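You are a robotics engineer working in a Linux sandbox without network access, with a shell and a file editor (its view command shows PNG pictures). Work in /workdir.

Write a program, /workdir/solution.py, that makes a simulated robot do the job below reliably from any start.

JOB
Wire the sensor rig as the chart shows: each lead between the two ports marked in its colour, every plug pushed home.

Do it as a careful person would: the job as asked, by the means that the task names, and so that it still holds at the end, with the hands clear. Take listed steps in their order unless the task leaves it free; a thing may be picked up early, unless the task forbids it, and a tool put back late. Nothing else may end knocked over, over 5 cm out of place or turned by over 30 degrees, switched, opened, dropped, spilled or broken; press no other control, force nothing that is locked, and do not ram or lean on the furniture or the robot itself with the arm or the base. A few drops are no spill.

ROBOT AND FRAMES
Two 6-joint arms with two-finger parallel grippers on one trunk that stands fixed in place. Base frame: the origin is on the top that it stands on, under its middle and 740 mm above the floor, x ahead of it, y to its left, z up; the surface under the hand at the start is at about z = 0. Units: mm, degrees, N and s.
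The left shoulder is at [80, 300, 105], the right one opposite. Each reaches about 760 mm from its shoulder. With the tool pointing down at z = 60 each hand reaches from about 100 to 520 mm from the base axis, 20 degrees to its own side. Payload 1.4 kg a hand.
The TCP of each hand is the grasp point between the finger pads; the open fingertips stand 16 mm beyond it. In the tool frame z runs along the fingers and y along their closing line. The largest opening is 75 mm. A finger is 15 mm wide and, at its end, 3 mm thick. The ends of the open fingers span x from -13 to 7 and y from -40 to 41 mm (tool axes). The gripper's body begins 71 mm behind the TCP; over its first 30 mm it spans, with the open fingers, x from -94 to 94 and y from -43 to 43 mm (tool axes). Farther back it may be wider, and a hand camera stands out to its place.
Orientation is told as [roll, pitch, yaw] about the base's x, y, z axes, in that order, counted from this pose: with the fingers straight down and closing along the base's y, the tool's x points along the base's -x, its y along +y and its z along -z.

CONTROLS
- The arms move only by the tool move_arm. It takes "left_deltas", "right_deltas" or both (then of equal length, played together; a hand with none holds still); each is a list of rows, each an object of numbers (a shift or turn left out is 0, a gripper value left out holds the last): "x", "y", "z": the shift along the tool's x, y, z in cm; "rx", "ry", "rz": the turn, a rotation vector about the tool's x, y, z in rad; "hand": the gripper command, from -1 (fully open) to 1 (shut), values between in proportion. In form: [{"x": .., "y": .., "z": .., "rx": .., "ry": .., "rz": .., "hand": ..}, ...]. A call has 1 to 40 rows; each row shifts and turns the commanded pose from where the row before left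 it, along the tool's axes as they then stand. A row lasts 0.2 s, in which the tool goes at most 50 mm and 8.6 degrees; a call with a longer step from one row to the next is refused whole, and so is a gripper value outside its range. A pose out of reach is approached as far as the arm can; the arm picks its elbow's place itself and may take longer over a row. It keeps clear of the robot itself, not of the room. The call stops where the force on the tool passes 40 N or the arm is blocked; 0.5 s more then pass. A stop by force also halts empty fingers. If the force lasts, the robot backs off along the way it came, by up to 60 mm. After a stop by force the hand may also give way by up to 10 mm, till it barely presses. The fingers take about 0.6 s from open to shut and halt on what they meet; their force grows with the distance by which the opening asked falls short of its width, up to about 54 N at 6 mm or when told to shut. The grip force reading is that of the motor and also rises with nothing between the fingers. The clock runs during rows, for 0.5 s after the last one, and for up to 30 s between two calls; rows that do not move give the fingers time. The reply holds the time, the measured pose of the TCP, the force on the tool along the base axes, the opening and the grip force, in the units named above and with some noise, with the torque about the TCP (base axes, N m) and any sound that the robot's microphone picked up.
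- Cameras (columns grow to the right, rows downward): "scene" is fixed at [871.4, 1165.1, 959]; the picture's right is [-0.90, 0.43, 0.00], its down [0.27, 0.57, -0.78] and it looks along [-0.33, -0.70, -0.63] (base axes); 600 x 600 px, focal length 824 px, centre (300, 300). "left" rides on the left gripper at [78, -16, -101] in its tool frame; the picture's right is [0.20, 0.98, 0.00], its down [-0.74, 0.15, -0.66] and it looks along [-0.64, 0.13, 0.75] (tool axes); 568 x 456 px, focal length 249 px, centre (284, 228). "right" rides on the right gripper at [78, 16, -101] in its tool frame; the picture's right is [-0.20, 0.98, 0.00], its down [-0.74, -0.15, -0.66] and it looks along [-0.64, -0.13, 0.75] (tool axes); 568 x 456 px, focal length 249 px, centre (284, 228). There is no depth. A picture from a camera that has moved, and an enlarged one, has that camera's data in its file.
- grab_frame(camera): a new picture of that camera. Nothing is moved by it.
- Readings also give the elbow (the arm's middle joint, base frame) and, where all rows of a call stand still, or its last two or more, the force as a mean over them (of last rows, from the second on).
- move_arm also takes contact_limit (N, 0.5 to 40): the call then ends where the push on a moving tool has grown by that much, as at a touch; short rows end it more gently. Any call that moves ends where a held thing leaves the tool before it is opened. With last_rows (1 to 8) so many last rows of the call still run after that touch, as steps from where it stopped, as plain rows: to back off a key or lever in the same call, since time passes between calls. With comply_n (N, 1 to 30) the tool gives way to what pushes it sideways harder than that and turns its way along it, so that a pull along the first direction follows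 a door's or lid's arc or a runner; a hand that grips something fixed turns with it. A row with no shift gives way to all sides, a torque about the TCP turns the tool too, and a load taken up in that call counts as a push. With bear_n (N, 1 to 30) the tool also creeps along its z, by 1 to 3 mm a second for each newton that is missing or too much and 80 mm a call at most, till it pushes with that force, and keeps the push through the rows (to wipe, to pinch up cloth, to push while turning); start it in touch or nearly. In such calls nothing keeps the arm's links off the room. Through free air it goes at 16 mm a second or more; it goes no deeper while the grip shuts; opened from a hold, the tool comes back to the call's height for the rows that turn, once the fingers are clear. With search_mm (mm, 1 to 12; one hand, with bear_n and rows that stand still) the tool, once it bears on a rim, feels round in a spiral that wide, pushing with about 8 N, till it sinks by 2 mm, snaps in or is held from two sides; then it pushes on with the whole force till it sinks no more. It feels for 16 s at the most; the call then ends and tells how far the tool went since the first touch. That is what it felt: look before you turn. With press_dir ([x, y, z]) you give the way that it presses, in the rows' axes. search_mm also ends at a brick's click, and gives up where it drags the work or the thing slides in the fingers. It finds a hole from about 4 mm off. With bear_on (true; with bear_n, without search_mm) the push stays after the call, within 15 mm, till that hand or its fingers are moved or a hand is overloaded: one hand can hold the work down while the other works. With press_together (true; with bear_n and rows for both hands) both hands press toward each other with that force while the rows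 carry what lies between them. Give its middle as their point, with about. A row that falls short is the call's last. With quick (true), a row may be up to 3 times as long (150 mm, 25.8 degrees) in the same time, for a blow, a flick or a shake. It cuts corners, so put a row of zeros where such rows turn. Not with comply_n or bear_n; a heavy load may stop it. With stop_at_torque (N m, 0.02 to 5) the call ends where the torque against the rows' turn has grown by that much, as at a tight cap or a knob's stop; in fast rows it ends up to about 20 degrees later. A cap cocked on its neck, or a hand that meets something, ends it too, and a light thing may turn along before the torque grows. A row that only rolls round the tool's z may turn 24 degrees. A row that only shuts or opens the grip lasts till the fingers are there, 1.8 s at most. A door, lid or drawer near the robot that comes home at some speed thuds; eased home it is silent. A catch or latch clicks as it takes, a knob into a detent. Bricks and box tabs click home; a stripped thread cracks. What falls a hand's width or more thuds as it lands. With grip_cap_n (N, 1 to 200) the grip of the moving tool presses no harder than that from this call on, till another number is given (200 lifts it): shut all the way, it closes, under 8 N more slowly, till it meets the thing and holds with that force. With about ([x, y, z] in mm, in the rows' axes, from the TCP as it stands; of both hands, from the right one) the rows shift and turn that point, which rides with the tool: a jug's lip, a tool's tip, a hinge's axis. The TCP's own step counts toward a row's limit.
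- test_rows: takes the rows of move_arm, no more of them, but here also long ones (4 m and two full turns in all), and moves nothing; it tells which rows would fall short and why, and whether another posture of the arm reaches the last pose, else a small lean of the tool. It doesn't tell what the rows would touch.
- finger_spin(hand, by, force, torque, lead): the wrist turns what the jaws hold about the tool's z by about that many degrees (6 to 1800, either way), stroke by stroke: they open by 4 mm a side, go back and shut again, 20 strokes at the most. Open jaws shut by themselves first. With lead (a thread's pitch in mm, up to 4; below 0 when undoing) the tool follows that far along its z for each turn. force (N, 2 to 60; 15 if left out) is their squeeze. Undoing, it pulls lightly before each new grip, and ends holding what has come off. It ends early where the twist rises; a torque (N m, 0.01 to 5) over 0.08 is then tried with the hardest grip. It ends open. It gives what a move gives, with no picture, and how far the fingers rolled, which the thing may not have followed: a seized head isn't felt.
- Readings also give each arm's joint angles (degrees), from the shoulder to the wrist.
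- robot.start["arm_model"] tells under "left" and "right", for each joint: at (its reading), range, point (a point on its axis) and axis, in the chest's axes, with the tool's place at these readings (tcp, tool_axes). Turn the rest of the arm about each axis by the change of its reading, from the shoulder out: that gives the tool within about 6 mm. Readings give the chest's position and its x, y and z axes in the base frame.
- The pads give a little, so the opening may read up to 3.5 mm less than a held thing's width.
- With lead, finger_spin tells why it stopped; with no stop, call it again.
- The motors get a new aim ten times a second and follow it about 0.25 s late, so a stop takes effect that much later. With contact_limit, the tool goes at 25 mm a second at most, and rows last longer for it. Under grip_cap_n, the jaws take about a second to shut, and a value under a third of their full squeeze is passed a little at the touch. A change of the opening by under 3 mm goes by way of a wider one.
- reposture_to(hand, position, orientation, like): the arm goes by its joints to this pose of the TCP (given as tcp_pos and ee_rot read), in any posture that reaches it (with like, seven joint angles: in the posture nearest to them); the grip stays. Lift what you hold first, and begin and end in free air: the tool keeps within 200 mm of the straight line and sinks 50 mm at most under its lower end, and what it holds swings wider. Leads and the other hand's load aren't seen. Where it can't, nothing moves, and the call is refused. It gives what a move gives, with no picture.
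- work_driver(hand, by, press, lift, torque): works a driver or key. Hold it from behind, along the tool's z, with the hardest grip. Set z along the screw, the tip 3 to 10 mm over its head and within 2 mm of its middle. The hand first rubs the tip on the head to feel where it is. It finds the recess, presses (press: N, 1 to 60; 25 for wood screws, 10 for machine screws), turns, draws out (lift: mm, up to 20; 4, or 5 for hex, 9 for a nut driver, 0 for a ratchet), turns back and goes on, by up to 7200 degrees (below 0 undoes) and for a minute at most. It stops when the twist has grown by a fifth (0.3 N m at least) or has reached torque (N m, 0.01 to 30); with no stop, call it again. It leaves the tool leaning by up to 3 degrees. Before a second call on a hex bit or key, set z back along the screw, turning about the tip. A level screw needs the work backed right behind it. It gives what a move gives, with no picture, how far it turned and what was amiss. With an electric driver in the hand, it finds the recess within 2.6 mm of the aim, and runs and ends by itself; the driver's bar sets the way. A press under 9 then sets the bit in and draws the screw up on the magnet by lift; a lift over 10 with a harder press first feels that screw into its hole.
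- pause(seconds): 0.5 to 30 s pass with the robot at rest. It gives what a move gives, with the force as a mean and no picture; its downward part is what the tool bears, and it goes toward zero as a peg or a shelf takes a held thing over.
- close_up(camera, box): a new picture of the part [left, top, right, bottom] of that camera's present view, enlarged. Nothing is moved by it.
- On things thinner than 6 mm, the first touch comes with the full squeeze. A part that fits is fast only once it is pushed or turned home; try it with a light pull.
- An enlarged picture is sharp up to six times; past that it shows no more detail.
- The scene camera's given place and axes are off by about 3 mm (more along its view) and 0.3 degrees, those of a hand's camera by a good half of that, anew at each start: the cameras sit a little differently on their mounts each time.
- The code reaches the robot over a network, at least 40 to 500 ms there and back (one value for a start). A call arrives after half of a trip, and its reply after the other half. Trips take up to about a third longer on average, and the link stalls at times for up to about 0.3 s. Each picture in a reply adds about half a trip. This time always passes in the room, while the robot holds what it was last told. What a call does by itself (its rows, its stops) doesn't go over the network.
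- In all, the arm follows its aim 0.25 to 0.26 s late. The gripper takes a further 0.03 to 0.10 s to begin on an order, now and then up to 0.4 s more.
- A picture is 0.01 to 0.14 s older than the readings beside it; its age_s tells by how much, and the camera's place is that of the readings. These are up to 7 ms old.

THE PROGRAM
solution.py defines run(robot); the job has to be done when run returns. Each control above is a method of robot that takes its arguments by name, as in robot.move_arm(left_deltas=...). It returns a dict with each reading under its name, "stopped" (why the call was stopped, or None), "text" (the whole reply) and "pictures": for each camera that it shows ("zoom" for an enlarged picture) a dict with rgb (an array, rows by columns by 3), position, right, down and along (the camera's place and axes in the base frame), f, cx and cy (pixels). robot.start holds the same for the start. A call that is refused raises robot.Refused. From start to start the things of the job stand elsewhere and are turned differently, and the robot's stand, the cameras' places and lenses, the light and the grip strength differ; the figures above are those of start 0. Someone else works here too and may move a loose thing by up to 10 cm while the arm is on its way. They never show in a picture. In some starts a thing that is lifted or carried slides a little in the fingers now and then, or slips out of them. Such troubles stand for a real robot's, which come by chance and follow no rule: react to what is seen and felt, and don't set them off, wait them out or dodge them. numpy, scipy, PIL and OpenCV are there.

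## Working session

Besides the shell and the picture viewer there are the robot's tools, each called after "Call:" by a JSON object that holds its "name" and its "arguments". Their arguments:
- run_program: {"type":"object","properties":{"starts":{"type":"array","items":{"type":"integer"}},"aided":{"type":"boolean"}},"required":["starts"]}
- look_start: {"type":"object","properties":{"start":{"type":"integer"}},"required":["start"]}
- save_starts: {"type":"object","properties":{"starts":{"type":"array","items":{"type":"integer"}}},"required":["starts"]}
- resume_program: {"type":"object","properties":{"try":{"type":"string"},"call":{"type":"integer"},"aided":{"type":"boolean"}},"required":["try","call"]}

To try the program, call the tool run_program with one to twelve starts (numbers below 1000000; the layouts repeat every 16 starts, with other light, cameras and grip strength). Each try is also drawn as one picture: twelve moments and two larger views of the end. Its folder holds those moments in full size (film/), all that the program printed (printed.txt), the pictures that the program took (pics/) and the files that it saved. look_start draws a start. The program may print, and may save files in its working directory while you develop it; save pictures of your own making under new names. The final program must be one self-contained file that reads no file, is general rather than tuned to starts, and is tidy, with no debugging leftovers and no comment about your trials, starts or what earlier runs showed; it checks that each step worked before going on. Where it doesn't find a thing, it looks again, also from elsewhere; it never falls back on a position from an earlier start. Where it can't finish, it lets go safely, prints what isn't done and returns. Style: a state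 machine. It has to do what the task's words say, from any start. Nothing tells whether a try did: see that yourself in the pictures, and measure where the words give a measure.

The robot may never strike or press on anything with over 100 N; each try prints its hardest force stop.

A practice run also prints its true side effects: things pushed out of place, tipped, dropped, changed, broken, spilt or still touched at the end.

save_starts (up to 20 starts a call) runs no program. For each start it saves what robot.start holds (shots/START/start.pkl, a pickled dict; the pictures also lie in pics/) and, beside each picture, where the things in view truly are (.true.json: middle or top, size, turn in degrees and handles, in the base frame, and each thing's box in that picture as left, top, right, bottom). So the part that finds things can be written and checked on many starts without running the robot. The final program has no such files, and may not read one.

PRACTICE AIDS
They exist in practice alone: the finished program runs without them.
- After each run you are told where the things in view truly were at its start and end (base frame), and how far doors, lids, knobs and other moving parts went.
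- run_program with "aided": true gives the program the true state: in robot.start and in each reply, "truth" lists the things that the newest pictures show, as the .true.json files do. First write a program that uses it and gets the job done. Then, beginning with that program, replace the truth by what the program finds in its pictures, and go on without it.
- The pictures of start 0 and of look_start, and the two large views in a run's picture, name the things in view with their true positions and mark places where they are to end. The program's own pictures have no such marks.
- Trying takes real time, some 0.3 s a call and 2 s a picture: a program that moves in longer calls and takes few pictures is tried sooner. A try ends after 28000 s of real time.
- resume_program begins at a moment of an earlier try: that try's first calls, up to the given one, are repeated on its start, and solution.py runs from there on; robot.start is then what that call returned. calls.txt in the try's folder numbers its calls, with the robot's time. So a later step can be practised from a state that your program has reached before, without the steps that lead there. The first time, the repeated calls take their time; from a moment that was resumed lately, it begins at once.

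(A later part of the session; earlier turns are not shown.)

View /workdir/v/a.png

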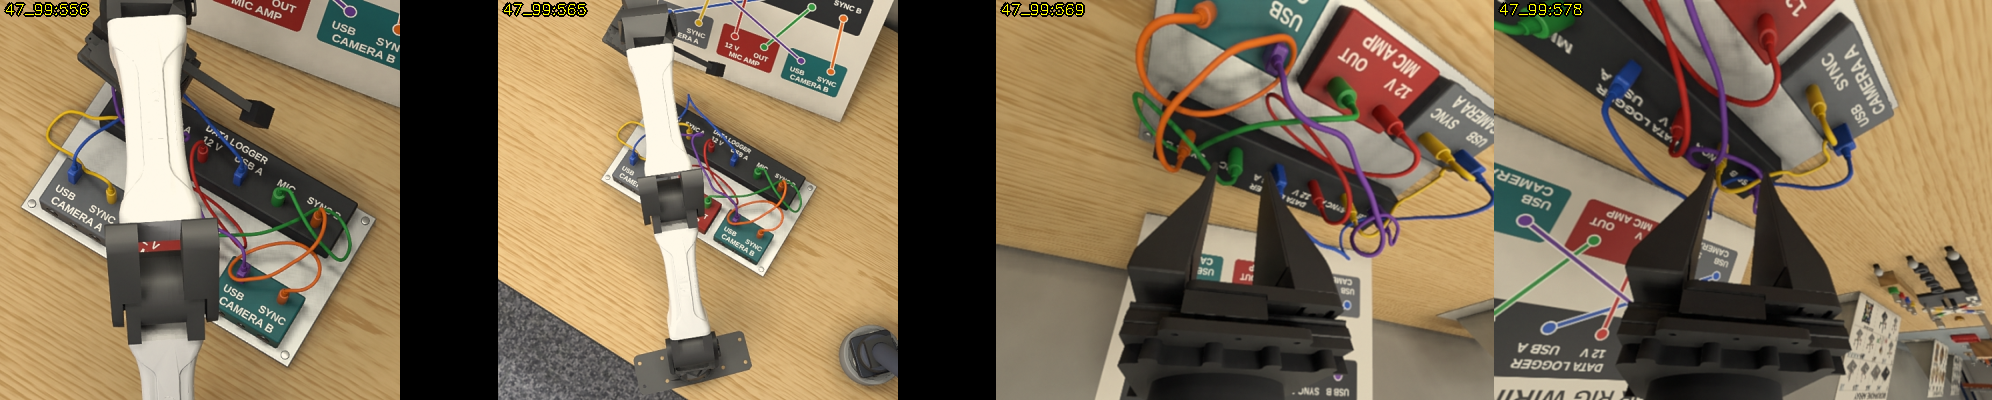

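```bash
cd /workdir && wc -l src/*.py dev/dbg.py && cat src/6_job.py
```

```text
   152 src/1_base.py
   252 src/2_view.py
   320 src/3_plug.py
   302 src/4_arm.py
   224 src/5_plan.py
   627 src/6_job.py
   149 dev/dbg.py
  2026 total
# -------------------------------------------------------------------- the job

CARRY_HEIGHT, HOIST_HEIGHT = 190.0, 450.0
FIRM, LIGHT = 60.0, 9.0
# The torque (N mm) with which the turn of a plug begins.
FIRST_TORQUE = 100.0
UPRIGHT, STEEPEST = (-12.0, 26.0), 104.0
# How a plug is expected to sit in the grip after a turn: its angle, its middle, and their spread.
TURNED_ANGLE, TURNED_MIDDLE, TURNED_SPREAD = 20.0, (-1.0, 0.0, 14.0), (18, 6, 5, 1)
# The angle near which a plug stays that the turn has failed to swing.
STUCK_ANGLE = 58.0
# The joint angles through which the right arm is put away.
PARKING = [(25, -20, 105, 75, 90, 0), (25, -35, 85, 15, 90, 0), (25, -18, 45, -10, 90, 0)]
# Places to look at, in turn, for a plug that the scene camera doesn't show.
SEARCH_PLACES = np.array([(-260, -90, 0), (-270, 60, 0), (250, -90, 0), (260, 60, 0), (-90, -170, 0),
                          (60, -150, 0), (-70, 20, 0), (80, 20, 0), (-420, -20, 0), (400, 20, 0),
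                          (-260, -240, 0)], float)
SHAKING_PLACE = np.array([-250.0, -20.0, 170.0])
# Views of the rig for the calibration: (x of the aim, slew, tilt).
CALIBRATION_VIEWS = [(90, -60, -25), (100, -15, 5), (60, 55, -10), (-70, 70, -25), (-110, 20, 0), (-60, -45, -10)]
# For each try at a port, the side from which the tip comes up to it.
SIDES = [180, 90, -90, 0, 180]
# Views of the finished ports: the scene camera's, then the hand camera's with these slews.
INSPECTIONS = [None, 0, -45, 45]
# How far the readings take a tip that rests on the rig's top to be under it.
PRESSED_IN = 0.8
SEATING_FORCE, RESEATING_FORCE = 24.0, 20.0
# How often a plug may go wrong before it is put aside, a lead be taken up, a standing plug be
# taken hold of again, and the arm be stopped.
MOST_SETBACKS, MOST_ROUNDS, MOST_RETAKES, MOST_BLOCKINGS = 12, 8, 6, 60


def in_order(wiring):
    """The leads in the order of work: short ones near the middle first, so that long ones lie on top."""
    def span(lead):
        ends = PORTS[lead[1]]
        return np.linalg.norm(ends[1] - ends[0]) + abs(ends[:, 0]).max()

    return dict(sorted(wiring.items(), key=span))


class Job:
    """The state machine: each state is a method that returns the next state."""

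    def __init__(self, robot):
        self.robot, self.sounds = robot, []
        self.arm = Arm(robot, "left", self.sounds)
        self.eyes = Eyes(robot, self.arm)
        self.room = Room(self.arm)
        self.wiring = {}
        self.colour = self.port = self.plug = self.held = self.hint = self.mouth = None
        self.rounds, self.retakes, self.refused, self.lifts = Counter(), Counter(), {}, {}
        self.blockings = self.setbacks = self.misses = self.stalls = self.inspected = 0

    def run(self):
        state = self.prepare
        while state is not None:
            state = self.step(state)

    def step(self, state):
        """Run one state; a stop of the arm, or a fit that has no solution, leads to a fresh try."""
        try:
            return state()
        except (Blocked, ValueError):
            self.blockings += 1
            return self.back_off if self.blockings < MOST_BLOCKINGS else self.give_up

    # helpers

    @property
    def kind(self):
        return PORT_KINDS[self.port]

    @property
    def tether(self):
        """Where the lead's other end is plugged in, if it is."""
        ports = [port for port in self.wiring[self.colour] if port in self.room.standing]
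        return PORTS[ports[0]] if ports else None

    def heard(self, sound, since):
        return any(sound in words for words in self.sounds[since:])

    def popped(self):
        """How many of the plugs that are taken to be home have been heard to come loose."""
        words = " ".join(self.sounds)
        return len(self.room.standing) - words.count("snap") + words.count("pop")

    def open_ports(self):
        return [(colour, port) for colour, ports in self.wiring.items()
                for port in ports if port not in self.room.standing]

    def setback(self, state):
        """Go on with `state`, unless this plug has used up its tries for now."""
        self.setbacks += 1
        return state if self.setbacks < MOST_SETBACKS else self.put_aside

    def go(self, T, height=CARRY_HEIGHT, **options):
        self.arm.trim = np.zeros(3)
        self.arm.follow(self.room.route(T, height, None if self.held is None else self.tether), **options)

    def hover(self, grasp):
        near = separation(grasp.above, self.arm.tool())[0] < 90
        self.go(grasp.above, grasp.above[2, 3] + 25 if near else CARRY_HEIGHT, rest=1, opening=grasp.opening)

    def same_side(self, T):
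        """Whether the hand can get to this pose without passing over the rig."""
        way = np.linspace(self.arm.tool()[:3, 3], T[:3, 3], 10) * [1, 1, 0]
        return box_distance(way, PLATE).min() > 10

    def visit(self, target, **wishes):
        pose = self.room.viewpoint(np.asarray(target, float), **wishes)
        if pose is not None:
            self.go(pose, CARRY_HEIGHT if self.room.standing else min(150.0, pose[2, 3]), rest=1)
        return pose is not None

    def paint(self, view):
        """Where the lead's paint shows; UNSURE where the chart or the rig could mislead."""
        mask = paint_map(view.rgb, self.colour)
        sheet = corners(np.array([[*-CHART_HALF - 6, 0], [*CHART_HALF + 6, 1]]))
        others = [apply(self.room.chart, sheet)]
        if self.colour == "red":
            others.append(corners(AMPLIFIER + [[-3], [3]]))
        for port, colour in self.room.standing.items():
            if colour == self.colour:
                others.append(PORTS[port] + corners(np.array([(-11, -11, -2), (11, 11, BODY + SLEEVE)])))
        for points in others:
            mask[hull_mask(view, points) & (mask > 0)] = UNSURE
        return mask

    def holding(self):
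        kind = self.kind
        return kind.thickness - 3.5 < self.arm.opening < kind.width + 3.0

    def see_held(self, spread, ahead=0.0, known=False, others=()):
        """Measure how the plug sits in the hand; returns the view, or None if the plug isn't there.

        It is looked for near the pose that it had, and near the less likely `others`.  A plug whose
        pose is `known` may be hidden by cables; its pose is then left as it is.
        """
        if not self.holding():
            return None
        guesses, length = [self.held, *others], (self.kind.tip + ahead) / 2
        aim = apply(self.arm.tool() @ np.mean(guesses, 0), [length - 8, 0, 0])
        view = self.eyes.look_at(self.arm.side, aim, 30 + length + 6 * len(others))
        fits = [fit_held_plug(view, self.colour, self.kind, self.arm.tool(), guess, np.array(spread))
                for guess in guesses]
        fit = max(fits, key=lambda fit: fit.score + 3.5 * (fit is fits[0]))
        if fit.quality < 0.4:
            return view if known else None
        self.held = fit.pose
        return view

    def next_for_held(self):
        """The state that suits the way the plug sits in the hand."""
        angle = plug_angle(self.held)
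        if self.upright():
            return self.line_up
        return self.turn if 0 < angle < STEEPEST and apply(self.held, PIVOT)[0] > -15 else self.lay_down

    def upright(self, leeway=0.0):
        """Whether the held plug is near enough to the fingers' direction; a stiff one may be less so."""
        most = UPRIGHT[1] + 6 * min((self.kind is USB) + self.stalls, 2)
        return UPRIGHT[0] - leeway < plug_angle(self.held) < most + leeway

    # states: getting to know the place

    def prepare(self):
        """Stretch the right arm straight up, out of the way."""
        spare = Arm(self.robot, "right", self.sounds)
        stops = np.vstack([spare.chain.start, PARKING])
        try:
            spare.follow([q for start, end in zip(stops, stops[1:]) for q in np.linspace(start, end, 14)[1:]])
        except Blocked:
            print("The right arm could not be parked.")
        return self.find_rig

    def find_rig(self):
        arm = self.arm
        for (out, tilt), facing in product(((220, -10), (190, -6), (300, -18)), (-35.0, -55.0, -10.0, 25.0)):
            T = frame(tool_axes(facing + 180, tilt), arm.foot() + out * heading(facing) + 180 * UP)
            up = arm.raised(arm.tool(), 150.0)
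            arm.follow([up] + arm.swing(up, arm.joints(T), 150.0), rest=1, opening=FULL_OPENING)
            view = self.eyes.look(arm.side)
            for rig in rig_guesses(view):
                rough = view.moved(invert(rig) @ view.pose)
                pixels = find_ports(rough, 22.0)
                if len(pixels) >= 4:
                    pixels = find_ports(refit_camera(rough, pixels), 6.0)
                if len(pixels) >= 7:
                    arm.anchor(invert(rig))
                    arm.learn(view, pixels)
                    return self.calibrate
        print("Not done: the rig was not found.")
        return None

    def calibrate(self):
        """Look at the ports from several postures, to learn where the hand truly is."""
        for x, slew, tilt in CALIBRATION_VIEWS:
            if self.visit((x, 0, TOP), distance=190, slew=slew, tilt=tilt):
                view = self.eyes.look(self.arm.side)
                pixels = find_ports(view, 16.0)
                if len(pixels) >= 4:
                    pixels = find_ports(refit_camera(view, pixels), 3.0)
                if len(pixels) >= 5:
                    self.arm.learn(view, pixels)
        if len(self.arm.sightings) < 30:
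            print("Not done: the rig's ports were not seen well enough.")
            return None
        return self.study_chart

    def study_chart(self):
        self.visit(SEARCH_PLACES[-1])
        view = self.eyes.look_at("scene", np.zeros(3), 190)
        pixels = find_ports(view, 20.0)
        if len(pixels) >= 5:
            self.eyes.scene_pose = refit_camera(view, pixels, 6.0).pose
        for slew in (None, -30, 0, -60, 30, -15):
            middle = (chart_pose(CHART_GUESS) if self.room.chart is None else self.room.chart)[:3, 3]
            if slew is None or self.visit(middle, distance=380, slew=slew, tilt=-65):
                view = self.eyes.look_at("scene" if slew is None else self.arm.side, middle, 330)
                sheet = find_chart(view)
                if sheet is not None:
                    self.room.chart, self.wiring = sheet, in_order(read_chart(view, sheet) or {})
                if self.wiring:
                    return self.choose
        print("Not done: the chart could not be read.")
        return None

    # states: one plug

    def choose(self):
        """Take up the next open port; check the standing plugs when one has come loose, and at the end."""
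        todo = [(colour, port) for colour, port in self.open_ports() if self.rounds[colour] < MOST_ROUNDS]
        loose = self.popped() > 0
        if loose and self.heard("pop", self.inspected) or not todo and self.heard("snap", self.inspected):
            return self.inspect
        if self.lifts and (loose or not todo):
            return self.retake
        if not todo:
            return self.finish
        self.take_up(*todo[0])
        self.rounds[self.colour] += 1
        return self.search

    def take_up(self, colour, port):
        self.colour, self.port, self.hint = colour, port, None
        self.setbacks = self.misses = self.stalls = 0
        self.refused = {"spot": [], "grasp": [], "wall": [], "place": [], "facing": []}

    def loose_plugs(self, camera, view):
        """Each loose plug of the lead's colour that the view shows, measured in an enlarged view."""
        spots = thick_spots(view, self.paint(view), self.kind)
        spots = [spot for spot in spots if box_distance(spot, PLATE) < 380 and spot[1] < 330]
        if self.hint is not None:
            spots.sort(key=lambda spot: np.linalg.norm(spot - self.hint) > 60)
        for spot in spots[:4]:
            close = self.eyes.look_at(camera, spot, 50)
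            fit = fit_loose_plug(close, self.paint(close), self.kind, spot)
            if fit.quality > 0.5:
                yield fit.pose

    def views_for_search(self):
        hint = self.hint if self.hint is not None else self.tether
        if self.hint is not None and self.visit(self.hint):
            yield self.arm.side, self.eyes.look(self.arm.side)
        yield "scene", self.eyes.look_at("scene", np.array([0.0, -40.0, 0.0]), 370)
        hint = PORTS[self.wiring[self.colour]].mean(0) if hint is None else hint
        for place in sorted(SEARCH_PLACES, key=lambda place: np.linalg.norm(place - hint)):
            if self.visit(place):
                yield self.arm.side, self.eyes.look(self.arm.side)

    def search(self):
        hinted = self.hint is not None
        for camera, view in self.views_for_search():
            choice = None
            for plug in self.loose_plugs(camera, view):
                grasp = self.room.grasp(plug, self.kind, self.refused["grasp"])
                if grasp is None:
                    continue
                # The farther plug goes first: the other one then swings round toward the robot.
                cost = grasp.cost - 1.2 * np.linalg.norm(plug[:3, 3] - self.arm.foot())
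                if choice is None or cost < choice[0]:
                    choice = cost, plug
                if self.tether is not None or hinted:
                    break
            if choice is not None:
                self.plug, self.hint = choice[1], None
                if self.tether is None:
                    self.port = min(self.wiring[self.colour],
                                    key=lambda port: np.linalg.norm(PORTS[port] - self.plug[:3, 3]))
                return self.pick
        return self.put_aside

    def pick(self):
        arm, kind = self.arm, self.kind
        grasp = self.room.grasp(self.plug, kind, self.refused["grasp"])
        if grasp is None:
            return self.setback(self.search)
        self.hint = self.plug[:3, 3]
        for _ in range(3):
            self.hover(grasp)
            view = self.eyes.look_at(arm.side, self.plug[:3, 3], 52)
            fit = fit_loose_plug(view, self.paint(view), kind, self.plug[:3, 3], self.plug)
            if fit.quality < 0.45:
                if any(np.linalg.norm(self.hint - spot) < 10 for spot in self.refused["spot"]):
                    break
                self.refused["spot"].append(self.hint)
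                return self.setback(self.search if len(self.refused["spot"]) % 3 else self.shake_off)
            previous, self.plug = grasp, fit.pose
            grasp = self.room.grasp(self.plug, kind, self.refused["grasp"], clutter(view, self.plug, kind), grasp.pose)
            if grasp is None:
                return self.setback(self.search)
            distance, angle = separation(previous.pose, grasp.pose)
            if distance < 25 and angle < 25:
                break
        else:
            self.hover(grasp)
        self.refused["grasp"].append(grasp.pose)
        self.descend(grasp)
        held = invert(arm.tool()) @ self.plug
        arm.grip(0.0, FIRM)
        if self.holding():
            self.held, self.misses, self.stalls = self.squared(held), 0, 0
            arm.line(grasp.above, 25.0, rest=1)
            if self.holding() and (not 0 < plug_angle(self.held) < STEEPEST or self.see_held((1.5, 1.5, 1.5, 1))):
                self.refused["grasp"].pop()
                self.hint = None
                return self.next_for_held()
            arm.line(shifted(grasp.pose, 5 * UP), 25.0)
        self.held = None
        arm.grip(grasp.opening)
        arm.line(grasp.above)
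        return self.setback(self.search)

    def descend(self, grasp):
        """Lower the open fingers round the plug; one that lands on a neighbour wedges or drags it aside."""
        arm = self.arm
        for last in (False, False, True):
            path = arm.straight(arm.goal, between(grasp.above, grasp.pose, [0.5])[0])
            arm.follow(path + arm.straight(path[-1], grasp.pose, 8.0), rest=1, opening=grasp.opening)
            arm.settle(1.5, 1)
            if last or (arm.tool() - grasp.pose)[2, 3] < 6.0:
                return
            arm.line(shifted(grasp.pose, -8 * UP), 8.0)
            if (arm.tool() - grasp.pose)[2, 3] < 5.0:
                return
            arm.grip(grasp.opening + 28)
            arm.line(grasp.above)

    def squared(self, held):
        """The plug's pose once the pads have lined it up between them."""
        across = self.kind is USB and self.arm.opening < (USB.width + USB.thickness) / 2 - 1
        return frame(euler("YX", plug_angle(held) - 90, 90 * across), held[:3, 3] * [1, 0, 1])

    def lay_down(self):
        """Lay the plug where it can be taken with the camera's side toward its tip."""
        arm = self.arm
        pose = self.room.lay_down(self.held, self.kind, self.tether, self.refused["place"], self.eyes.free_table)
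        if pose is not None:
            self.hint = (pose @ self.held)[:3, 3]
            self.refused["place"].append(self.hint)
            self.go(shifted(pose, 15 * UP), 90.0 if self.same_side(pose) else CARRY_HEIGHT)
            arm.line(pose, 8.0)
        plug = arm.tool() @ self.held
        self.plug, self.held = frame(euler("Z", azimuth(plug[:3, 0])), plug[:3, 3] * [1, 1, 0] + 6 * UP), None
        arm.grip(self.kind.width + 14)
        arm.line(shifted(arm.tool(arm.goal), 50 * UP))
        return self.setback(self.pick)

    def turn(self):
        """Push the plug's tip against a wall in a light grip, so that it swings toward upright."""
        arm, angle = self.arm, plug_angle(self.held)
        stroke = self.room.stroke(self.held, self.kind, self.tether, self.refused["wall"])
        if stroke is None:
            return self.lay_down
        if separation(stroke.outside, arm.tool())[0] < 60:
            arm.line(stroke.outside)
        else:
            self.go(stroke.outside, 110.0 if self.same_side(stroke.outside) else CARRY_HEIGHT)
        arm.line(stroke.poses[0], 20.0, rest=1)
        arm.settle(2.5)
        if not self.holding():
            return self.lost
        arm.grip(0.0, LIGHT)
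        self.push_over(stroke)
        arm.grip(0.0, FIRM)
        stuck = placed(euler("Y", min(STUCK_ANGLE - angle, 0)) @ self.held[:3, :3], PIVOT, apply(self.held, PIVOT))
        self.held = frame(euler("Y", TURNED_ANGLE - angle) @ self.held[:3, :3], TURNED_MIDDLE)
        arm.line(shifted(stroke.poses[-1], 30 * UP - 35 * stroke.push), 15.0, rest=1)
        if self.see_held(TURNED_SPREAD, others=[stuck]) is None:
            return self.lost
        if self.upright() or plug_angle(self.held) < angle - 20:
            return self.next_for_held()
        self.stalls += 1
        self.refused["wall"].append(stroke.site)
        return self.setback(self.next_for_held() if self.stalls < 2 or self.upright() else self.lay_down)

    def push_over(self, stroke):
        """Follow the stroke, and lean on the wall as hard as it takes to keep up with it."""
        arm, path = self.arm, self.arm.joints(stroke.poses)
        lean = arm.leaning(path[1], FIRST_TORQUE / np.linalg.norm(stroke.tip - PINCH) * stroke.push, stroke.tip)
        for pose, q, tries in zip(stroke.poses[1:], path[1:], (3, 3, 2, 2, 3)):
            for _ in range(tries):
                arm.follow([q], 6.0, lean=lean)
                lean = lean + 0.8 * (q - arm.q)
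                lack = (pose - arm.tool())[:3, 3]
                if lack @ stroke.push < 3.0 and lack[2] > -3.0:
                    break

    def lost(self):
        """The plug has left the grip, or sits in it so that it can't be made out."""
        if self.arm.opening > 2.0:
            return self.lay_down
        self.hint, self.held = self.arm.tool()[:3, 3] * [1, 1, 0], None
        self.arm.grip(30.0, FIRM)
        return self.setback(self.search)

    def line_up(self):
        """Hold the plug upright over its port, and correct its place by what the hand camera sees."""
        arm, kind, port = self.arm, self.kind, self.port
        home = self.home()
        if home is None or self.misses >= len(SIDES) or self.misses and overhang(self.held) < 6:
            return self.setback(self.lay_down)
        hover = shifted(home, (kind.tip + 16) * UP)
        if separation(arm.tool(), hover)[0] < 40 + kind.tip and self.misses:
            arm.line(hover, 20.0, rest=1)
        else:
            self.go(hover, rest=1)
        view = self.see_held((5, 3, 2.5, 0.7) if self.misses < 2 else TURNED_SPREAD, 16, self.misses < 2)
        if view is None:
            return self.lost
        if not self.upright(6.0):
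            return self.setback(self.next_for_held())
        if self.home() is None or overhang(self.held) < 2:
            return self.setback(self.lay_down)
        self.mouth = None
        for place, likeness in port_sightings(view, port, 6.0)[:1]:
            sight, offset = unit(place - view.pose[:3, 3]), place - PORTS[port]
            self.mouth = PORTS[port] + offset - sight * (offset @ sight) if likeness > 0.6 else None
        return self.touch

    def home(self):
        """The tool's pose with the held plug home in its port, or None if it can't be reached."""
        return self.room.seating(self.held, self.kind, self.port, self.refused["facing"])

    def tip(self):
        return apply(self.arm.tool() @ self.held, tip_of(self.kind))

    def touch(self):
        """Touch the top beside the port, which tells how far from the camera the tip is; then aim."""
        arm, tip = self.arm, tip_of(self.kind)
        sight = unit(apply(self.held, tip) - arm.lens()[:3, 3])
        mouth = PORTS[self.port] if self.mouth is None else self.mouth
        axes = self.home()[:3, :3]
        side = heading(azimuth(axes[:, 0]) + SIDES[self.misses])

        def dip(*stops, **options):
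            path = [arm.goal]
            for stop in stops:
                path += arm.straight(path[-1], placed(axes, apply(self.held, tip), mouth + stop), 7.0)
            arm.follow(path[1:], 7.0, **options)

        arm.trim = np.zeros(3)
        dip(10 * side + 10 * UP, 10 * side - 8 * UP, rest=1)
        height = np.clip(self.tip()[2] - TOP + PRESSED_IN, -6.0, 7.0 if self.mouth is not None else 2.0)
        self.held = shifted(self.held, sight * height / -(axes @ sight)[2])
        dip(10 * side + 5 * UP, *[3 * UP - 7 * side] * (self.misses > 0), 4 * UP)
        arm.settle(0.8, 3)
        return self.push

    def push(self):
        """Feel the plug into the port and press until it snaps home."""
        arm, since = self.arm, len(self.sounds)
        for _ in range(2):
            if not arm.seek(SEATING_FORCE, 5.0):
                arm.press(12.0 if self.tip()[2] < TOP - 4.5 and not self.heard("snap", since) else 1.0)
            if self.tip()[2] > TOP - 4.5 or self.heard("snap", since):
                break
            arm.press(SEATING_FORCE + 4)
            if self.heard("snap", since):
                break
        if self.heard("snap", since):
            return self.release
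        self.misses += 1
        self.refused["facing"].append(azimuth(arm.tool()[:3, 0]))
        arm.line(shifted(arm.tool(), (self.kind.tip + 10) * UP), 15.0)
        return self.line_up

    def release(self):
        self.room.standing[self.port], self.held = self.colour, None
        self.withdraw()
        return self.choose

    def withdraw(self):
        """Open the fingers and draw them up from a port."""
        arm = self.arm
        arm.grip(max(arm.opening, self.kind.width) + 14)
        arm.line(shifted(arm.tool(arm.goal), 70 * UP), 30.0)

    # states: checking and recovering

    def inspect(self):
        """See whether each plug that was pushed home still stands in its port, and how far it is lifted."""
        self.inspected, self.lifts, standing, lifts = len(self.sounds), {}, self.room.standing, {}
        for slew in INSPECTIONS:
            unsure = [port for port in standing if port not in lifts]
            if not unsure:
                break
            if slew is None:
                self.visit(SEARCH_PLACES[-1])
            elif not self.visit(PORTS[unsure].mean(0), distance=300, slew=slew, tilt=-30, lowest=CARRY_HEIGHT):
                continue
            for port in unsure:
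                view = self.eyes.look_at("scene" if slew is None else self.arm.side, PORTS[port] + 20 * UP, 40)
                fit = fit_standing_plug(view, paint_map(view.rgb, standing[port]), port)
                if fit.quality > 0.55:
                    lifts[port] = max(fit.pose[2, 3] - seated(port)[2, 3], 0.0)
                elif any(likeness > 0.7 for _, likeness in port_sightings(view, port, 2.0)):
                    del standing[port]
        self.lifts = {port: lifts.get(port, 2.5) for port in standing if self.retakes[port] < MOST_RETAKES}
        return self.choose

    def take_standing(self, lift=0.0):
        """Close the fingers on the plug that stands in the port; False if the hand can't get to it."""
        arm = self.arm
        for angle in (5.0, 20.0):
            held = frame(euler("Y", angle - 90), TURNED_MIDDLE)
            home = self.room.seating(held, self.kind, self.port)
            if home is not None:
                self.go(shifted(home, (lift + 45) * UP), opening=self.kind.width + 20)
                arm.line(shifted(home, lift * UP), 10.0, rest=1)
                arm.settle(1.0)
                arm.grip(0.0, FIRM)
                self.held = held
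                del self.room.standing[self.port]
                return True
        return False

    def retake(self):
        """Press the most lifted plug home again: a tug at its lead draws it up without a sound."""
        port = max(self.lifts, key=self.lifts.get)
        lift = self.lifts.pop(port)
        if port not in self.room.standing:
            return self.choose
        self.take_up(self.room.standing[port], port)
        self.retakes[port] += 1
        if not self.take_standing(lift):
            return self.choose
        if self.arm.opening > self.kind.thickness - 3.5:
            self.arm.press(RESEATING_FORCE)
            return self.release
        self.held = None
        self.withdraw()
        return self.choose

    def hoist(self):
        """Pull the lead's first end out again, lift the lead by it and let its other end down on free table."""
        arm, room = self.arm, self.room
        self.take_up(self.colour, next(port for port in self.wiring[self.colour] if port in room.standing))
        self.rounds[self.colour] += 1
        if not self.take_standing():
            return self.choose
        if not self.holding():
            return self.lost
        arm.line(shifted(arm.tool(), (self.kind.tip + 30) * UP), 15.0)
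        free = room.lay_down(self.held, self.kind, PORTS[self.port], [], self.eyes.free_table)
        stops = [] if free is None else [(free[:3, 3] * [1, 1, 0], height) for height in (HOIST_HEIGHT, 300.0)]
        for place, height in [(PORTS[self.port] * [1, 1, 0], HOIST_HEIGHT)] + stops:
            self.go(frame(tool_axes(room.inward(place), -70.0), place + height * UP), step=30.0, rest=3)
        return self.lost if self.see_held(TURNED_SPREAD) is None else self.next_for_held()

    def shake_off(self):
        """Turn the hand camera under the hand, so that a lead that has caught on it slides off."""
        self.go(placed(tool_axes(self.room.inward(SHAKING_PLACE), -110.0), LENS, SHAKING_PLACE), rest=5)
        self.hint = None
        return self.search

    def back_off(self):
        """Get clear after a stop, and take the work up again."""
        arm = self.arm
        ways = shifted(arm.tool(), 40 * UP + np.vstack([np.zeros(3), 30 * heading(np.arange(0, 360, 45))]))
        way = ways[np.argmax(np.minimum(self.room.clearance(ways, arm.opening), 15))]
        try:
            arm.line(way, 20.0)
            way = arm.tool(arm.raised(way, 120.0, 400.0))
        except Blocked:
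            way = arm.tool(arm.raised(frame(tool_axes(self.room.inward(way[:3, 3]), -15.0), way[:3, 3]),
                                      CARRY_HEIGHT, 300.0))
        arm.reposture(way)
        if not self.wiring:
            return self.find_rig if not arm.sightings else self.study_chart
        if self.held is None:
            arm.grip(30.0, FIRM)
            return self.setback(self.search)
        arm.grip(0.0, FIRM)
        return self.lost if self.see_held((20, 10, 6, 1)) is None else self.setback(self.next_for_held())

    def put_aside(self):
        """Let go of the plug; lay the lead out anew if one end is home, else leave it for later."""
        if self.held is not None:
            self.lay_down()
        if self.tether is not None and self.rounds[self.colour] < MOST_ROUNDS:
            return self.hoist
        self.wiring[self.colour] = self.wiring.pop(self.colour)
        return self.choose

    def finish(self):
        self.visit(SEARCH_PLACES[-1])
        return self.report

    def give_up(self):
        try:
            self.arm.grip(FULL_OPENING / 2)
        except Blocked:
            print("The hand could not be opened.")
        return self.report

    def report(self):
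        for colour, port in self.open_ports():
            print(f"Not done: the {colour} plug is not home in port {port + 1}.")
        if self.popped() > 0:
            print("Not done: a plug was heard to come loose and was not found.")
        return None


def run(robot):
    Job(robot).run()
```

```bash
cd /workdir && cat src/4_arm.py
```

```text
# -------------------------------------------------------------------- the arm

class Chain:
    """One arm's kinematics in the base frame, as its motors read it."""

    def __init__(self, model, chest):
        joints = [i for i, (low, high) in enumerate(model["range"]) if high > low]
        self.low, self.high = np.array(model["range"])[joints].T
        self.axes = unit(np.array(model["axis"])[joints])
        self.points = np.array(model["point"])[joints] + chest
        self.home = frame(Rotation.from_matrix(np.array(model["tool_axes"]).T).as_matrix(),
                          np.add(model["tcp"], chest))
        self.start = np.array(model["at"])[joints]
        self.home, self.axes, self.points = self.unfold(-self.start)
        self.wrist = np.array([self.points[5, 0], self.points[0, 1], self.points[5, 2]])

    def unfold(self, q):
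        """The tool's pose, and each joint's axis and a point on it."""
        q = np.asarray(q, float)
        T, axes, points = frame(p=np.zeros(q.shape[:-1] + (3,))), [], []
        for i, (axis, point) in enumerate(zip(self.axes, self.points)):
            axes.append(T[..., :3, :3] @ axis)
            points.append(T[..., :3, :3] @ point + T[..., :3, 3])
            K, angle = np.cross(np.eye(3), axis), np.radians(q[..., i, None, None])
            R = np.eye(3) + np.sin(angle) * K + (1 - np.cos(angle)) * (K @ K)
            T = T @ placed(R, point, point)
        return T @ self.home, np.stack(axes, -2), np.stack(points, -2)

    def forward(self, q):
        return self.unfold(q)[0]

    def inverse(self, T):
        """The left arm's joint angles for the pose; one that is too far gives a straight elbow."""
        moved = T @ invert(self.home)
        wrist = moved[..., :3, :3] @ self.wrist + moved[..., :3, 3] - self.points[0]
        swing = -azimuth(wrist)
        M = euler("Z", swing) @ moved[..., :3, :3]
        pitch = np.arctan2(-M[..., 0, 1], -M[..., 2, 1])
        shoulder, upper, fore, hand = np.diff([*self.points[:4], self.wrist], axis=0) @ [1j, 0, 1]
        span = wrist[..., 2] + 1j * np.hypot(wrist[..., 0], wrist[..., 1]) - shoulder - hand * np.exp(1j * pitch)
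        cosine = (abs(span) ** 2 - abs(upper) ** 2 - abs(fore) ** 2) / (2 * abs(upper * fore))
        elbow = np.arccos(np.clip(cosine, -1, 1)) - np.angle(fore / upper)
        lift = np.angle(span / (upper + fore * np.exp(1j * elbow)))
        rest = [lift, elbow, pitch - lift - elbow, np.arccos(np.clip(M[..., 1, 1], -1, 1)),
                np.arctan2(-M[..., 1, 0], M[..., 1, 2])]
        return wrap(np.stack([swing, *np.degrees(rest)], -1))

    def slack(self, q):
        """How far the joints are from their limits, and the elbow from being straight or folded."""
        elbow = np.minimum(q[..., 2] - STRAIGHT_ELBOW, FOLDED_ELBOW - q[..., 2])
        return np.minimum(np.minimum(q - self.low, self.high - q).min(-1), elbow)

    def within(self, q, margin=0.5):
        return np.clip(q, self.low + margin, self.high - margin)


STRAIGHT_ELBOW, FOLDED_ELBOW = 32.0, 141.0
JOINT_STIFFNESS = np.array([80.0, 80.0, 80.0, 10.0, 10.0, 10.0])
ROW_STEP, ROW_TURN, MAX_ROWS = 45.0, 8.2, 40
FULL_OPENING = 75.0
TOOL_DOWN = np.diag([-1.0, 1.0, -1.0])
LENS = np.array([78.0, -16.0, -101.0])
# How far the calibration may stray: the stand's pose, the joints' zeros, the camera's mount.
CALIBRATION_SPREAD = np.array([30, 30, 8, 1.2, 1.2, 10] + [1.2] * 5 + [2.0] + [1.5] * 3 + [0.25] * 3)


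class Blocked(Exception):
    """The arm was stopped, or could not go where it was sent."""


class Arm:
    """An arm that is moved in the rig's frame, as far as it has been calibrated to it."""

    def __init__(self, robot, side, sounds):
        self.robot, self.side, self.sounds = robot, side, sounds
        self.chain = Chain(robot.start["arm_model"][side], np.array(robot.start["chest position"]))
        self.note(robot.start)
        self.aim, self.goal, self.trim = self.read, self.q, np.zeros(3)
        self.mount = invert(self.read) @ camera_pose(robot.start["pictures"][side])
        self.anchor(np.eye(4))

    # calibration

    def anchor(self, stand):
        """Start a calibration from this guess of the base frame's pose."""
        self.stand, self.errors, self.sightings = stand, np.zeros(len(CALIBRATION_SPREAD)), []

    def base(self, errors=None):
        return nudge((self.errors if errors is None else errors)[:6]) @ self.stand

    def tool(self, q=None, errors=None):
        errors = self.errors if errors is None else errors
        return self.base(errors) @ self.chain.forward((self.q if q is None else q) + errors[6:12])

    def lens(self, errors=None):
        """The hand camera's pose in the tool's frame."""
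        return self.mount @ nudge((self.errors if errors is None else errors)[12:])

    def learn(self, view, pixels):
        """Refit the calibration with ports that the hand camera sees from here."""
        self.sightings += [(self.q, PORTS[port], (pixel - view.centre) / view.focal)
                           for port, pixel in pixels.items()]
        q, ports, bearings = (np.array(column) for column in zip(*self.sightings))

        def misses(errors):
            cameras = self.tool(q, errors) @ self.lens(errors)
            local = np.einsum("nij,ni->nj", cameras[:, :3, :3], ports - cameras[:, :3, 3])
            return np.r_[(local[:, :2] - bearings * local[:, 2:]).ravel(), errors / CALIBRATION_SPREAD]

        self.errors = least_squares(misses, self.errors, loss="soft_l1", f_scale=1.5, ftol=1e-4).x

    def joints(self, T):
        return self.chain.inverse(invert(self.base()) @ T) - self.errors[6:12]

    def foot(self):
        return apply(self.base(), self.chain.points[0]) * [1, 1, 0]

    def wrist_motors(self, T):
        """Where the fourth and the fifth joint's motors are when the tool is at this pose."""
        return apply(self.base(), self.chain.unfold(self.joints(T))[2][..., 3:5, :])

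    # motion

    def note(self, reply):
        rpy = reply[self.side + "_ee_rot"]
        self.read = frame(euler("xyz", *rpy) @ TOOL_DOWN, reply[self.side + "_tcp_pos"])
        self.q = self.chain.inverse(self.read)
        self.opening = reply[self.side + "_opening"]

    def call(self, control, **arguments):
        """Use one of the robot's controls and note its reply."""
        try:
            reply = getattr(self.robot, control)(**arguments)
        except self.robot.Refused as refusal:
            raise Blocked from refusal
        self.note(reply)
        self.sounds.append(str(reply.get("heard", "")))
        blocked = reply["stopped"] or any("out of reach" in key for key in reply)
        if blocked or control == "reposture_to":
            self.aim, self.goal, self.trim = self.read, self.q, np.zeros(3)
        if blocked:
            raise Blocked

    def play(self, rows, **options):
        for first in range(0, len(rows), MAX_ROWS):
            self.call("move_arm", **{self.side + "_deltas": rows[first:first + MAX_ROWS]}, **options)

    def reposture(self, T):
        """Let the robot find its own way to the pose."""
        q = self.chain.within(self.joints(T))
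        T = self.chain.forward(q)
        angles = Rotation.from_matrix(T[:3, :3] @ TOOL_DOWN).as_euler("xyz", degrees=True)
        self.call("reposture_to", hand=self.side, position=T[:3, 3].tolist(), orientation=angles.tolist(),
                  like=np.insert(q, 2, 0.0).tolist())

    def follow(self, path, step=ROW_STEP, rest=0, lean=0.0, opening=None):
        """Go through these joint angles, with the commands beyond them by `lean`."""
        rows, last = [], self.aim
        for pose in shifted(self.chain.forward(self.chain.within(np.array(path) + lean)), self.trim):
            distance, angle = separation(last, pose)
            count = int(max(distance / step, angle / ROW_TURN)) + 1
            for part in between(last, pose, np.arange(1, count + 1) / count):
                change = invert(last) @ part
                values = np.r_[change[:3, 3] / 10, turn_vector(change[:3, :3])]
                rows.append(dict(zip(("x", "y", "z", "rx", "ry", "rz"), values.tolist())))
                last = part
        if opening is not None:
            rows[0]["hand"] = self.hand_value(opening)
        self.aim, self.goal = last, path[-1]
        self.play(rows + [{"x": 0.0}] * rest)

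    def leaning(self, q, force, point):
        """What the soft joints' commands must add for a tool's point to press with this force."""
        T, axes, points = self.chain.unfold(q)
        levers = np.cross(axes, apply(T, point) - points) / 1000
        return np.degrees(levers @ (self.base()[:3, :3].T @ force) / JOINT_STIFFNESS)

    def straight(self, start, T, step=ROW_STEP):
        distance, angle = separation(self.tool(start), T)
        count = int(max(distance / (0.95 * step), angle / (0.95 * ROW_TURN))) + 1
        poses = between(self.tool(start), T, np.arange(1, count + 1) / count)
        return list(self.chain.within(self.joints(poses)))

    def line(self, T, step=ROW_STEP, **options):
        self.follow(self.straight(self.goal, T, step), step, **options)

    def swing(self, start, end, height):
        """A way by the joints that keeps the tool above `height`."""
        fine = self.chain.forward(start + np.linspace(0, 1, 21)[:, None] * (end - start))
        distances, angles = np.array([separation(a, b) for a, b in zip(fine, fine[1:])]).T
        work = np.r_[0, np.cumsum(np.maximum(distances / ROW_STEP, angles / ROW_TURN) + 1e-6)]
        count = int(work[-1] / 0.92) + 1
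        shares = np.interp(np.arange(1, count + 1) / count * work[-1], work, np.linspace(0, 1, 21))
        poses = self.tool(start + shares[:, None] * (end - start))
        floor = min(height, self.tool(start)[2, 3], self.tool(end)[2, 3])
        poses[:, 2, 3] = np.maximum(poses[:, 2, 3], floor)
        return list(self.chain.within(self.joints(poses)))

    def raised(self, T, height, reach=1000.0):
        """Joint angles for the pose lifted to `height`, drawn in to `reach` or as far as the arm needs."""
        inward = (self.foot() - T[:3, 3]) * [1, 1, 0]
        insets = np.arange(0, 200, 10)[:, None] + max(np.linalg.norm(inward) - reach, 0)
        q = self.joints(shifted(T, max(height - T[2, 3], 0) * UP + insets * unit(inward)))
        return self.chain.within(q[np.argmax(q[:, 2] > STRAIGHT_ELBOW + 2)], 2.0)

    def settle(self, tolerance, tries=2):
        """Work off what the soft joints lack of their goal."""
        for _ in range(tries):
            lack = (self.chain.forward(self.goal) - self.read)[:3, 3]
            if np.linalg.norm(lack) < tolerance:
                break
            if np.linalg.norm(lack) < 8.0:
                self.trim = np.clip(self.trim + 0.7 * lack, -6.0, 6.0)
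            self.follow([self.goal])

    def seek(self, force, width):
        """Feel round for the hole under the held thing and push it in; True if that came to an end."""
        try:
            self.play([{"x": 0.0}], bear_n=force, search_mm=width, press_dir=(-self.tool()[2, :3]).tolist())
        except Blocked:
            return True
        return False

    def press(self, growth):
        """Push down until the force has grown by this much; the push ends with the stop."""
        try:
            for limit in (growth, 1.0, 0.5):
                self.play([dict(zip("xyz", (-0.4 * self.tool()[2, :3]).tolist()))] * 12, contact_limit=limit)
        except Blocked:
            return
        self.reposture(self.tool())

    @staticmethod
    def hand_value(opening):
        return float(np.clip(1 - 2 * opening / FULL_OPENING, -1, 1))

    def grip(self, opening, cap=None):
        options = {} if cap is None else {"grip_cap_n": cap}
        self.play([{"hand": self.hand_value(opening)}], **options)


TABLE_STEP = 4.0
TABLE = np.stack(np.meshgrid(np.arange(-460, 461, TABLE_STEP), np.arange(-360, 201, TABLE_STEP), [3.0]), -1)[:, :, 0]


class Eyes:
    """The scene camera and the working hand's camera."""

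    def __init__(self, robot, arm):
        self.robot, self.arm = robot, arm
        self.first = {name: robot.start["pictures"][name] for name in ("scene", arm.side)}
        self.gains = {name: white_balance(picture["rgb"]) for name, picture in self.first.items()}
        self.scene_pose = None
        self.table = np.zeros(TABLE.shape[:2], np.uint8)

    def view_of(self, camera, picture):
        if camera == "scene":
            pose = self.arm.base() @ camera_pose(picture) if self.scene_pose is None else self.scene_pose
        else:
            self.arm.q = self.arm.chain.inverse(camera_pose(picture) @ invert(self.arm.mount))
            pose = self.arm.tool() @ self.arm.lens()
        rgb = cv2.transform(np.asarray(picture["rgb"]), np.diag(self.gains[camera]))
        return View(rgb, pose, picture["f"], (picture["cx"] - 0.5, picture["cy"] - 0.5))

    def field(self, camera):
        """What the camera covers from where it is now, without taking a picture."""
        picture = self.first[camera]
        if camera == "scene":
            return self.view_of(camera, picture)
        return View(picture["rgb"], self.arm.tool() @ self.arm.lens(), picture["f"],
                    (picture["cx"] - 0.5, picture["cy"] - 0.5))

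    def noted(self, view):
        """Enter what the view shows in the map of the table."""
        if len(self.arm.sightings) >= 20:
            labels = view.labels_at(TABLE, TABLE_STEP / 2)
            self.table = np.where(labels > 0, labels, self.table)
        return view

    def free_table(self, points):
        """How far bare table has been seen all round these points."""
        room = cv2.distanceTransform((self.table == BARE).astype(np.uint8), cv2.DIST_L2, 5)
        return TABLE_STEP * at_pixels(room, (points - TABLE[0, 0])[..., :2] / TABLE_STEP)

    def take(self, control, **arguments):
        reply = getattr(self.robot, control)(**arguments)
        self.arm.sounds.append(str(reply.get("heard", "")))
        return reply["pictures"]

    def look(self, camera):
        return self.noted(self.view_of(camera, self.take("grab_frame", camera=camera)[camera]))

    def look_at(self, camera, point, radius):
        """An enlarged view of what lies within `radius` of the point."""
        field = self.field(camera)
        share = np.clip(2 * radius * field.scale(point) / field.size.min(), 1 / 6, 1)
        size = np.round(share * field.size)
        corner = np.clip(np.round(field.project(point) - size / 2), 0, field.size - size)
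        pictures = self.take("close_up", camera=camera, box=[*corner.tolist(), *(corner + size).tolist()])
        return self.noted(self.view_of(camera, pictures["zoom"]))
```

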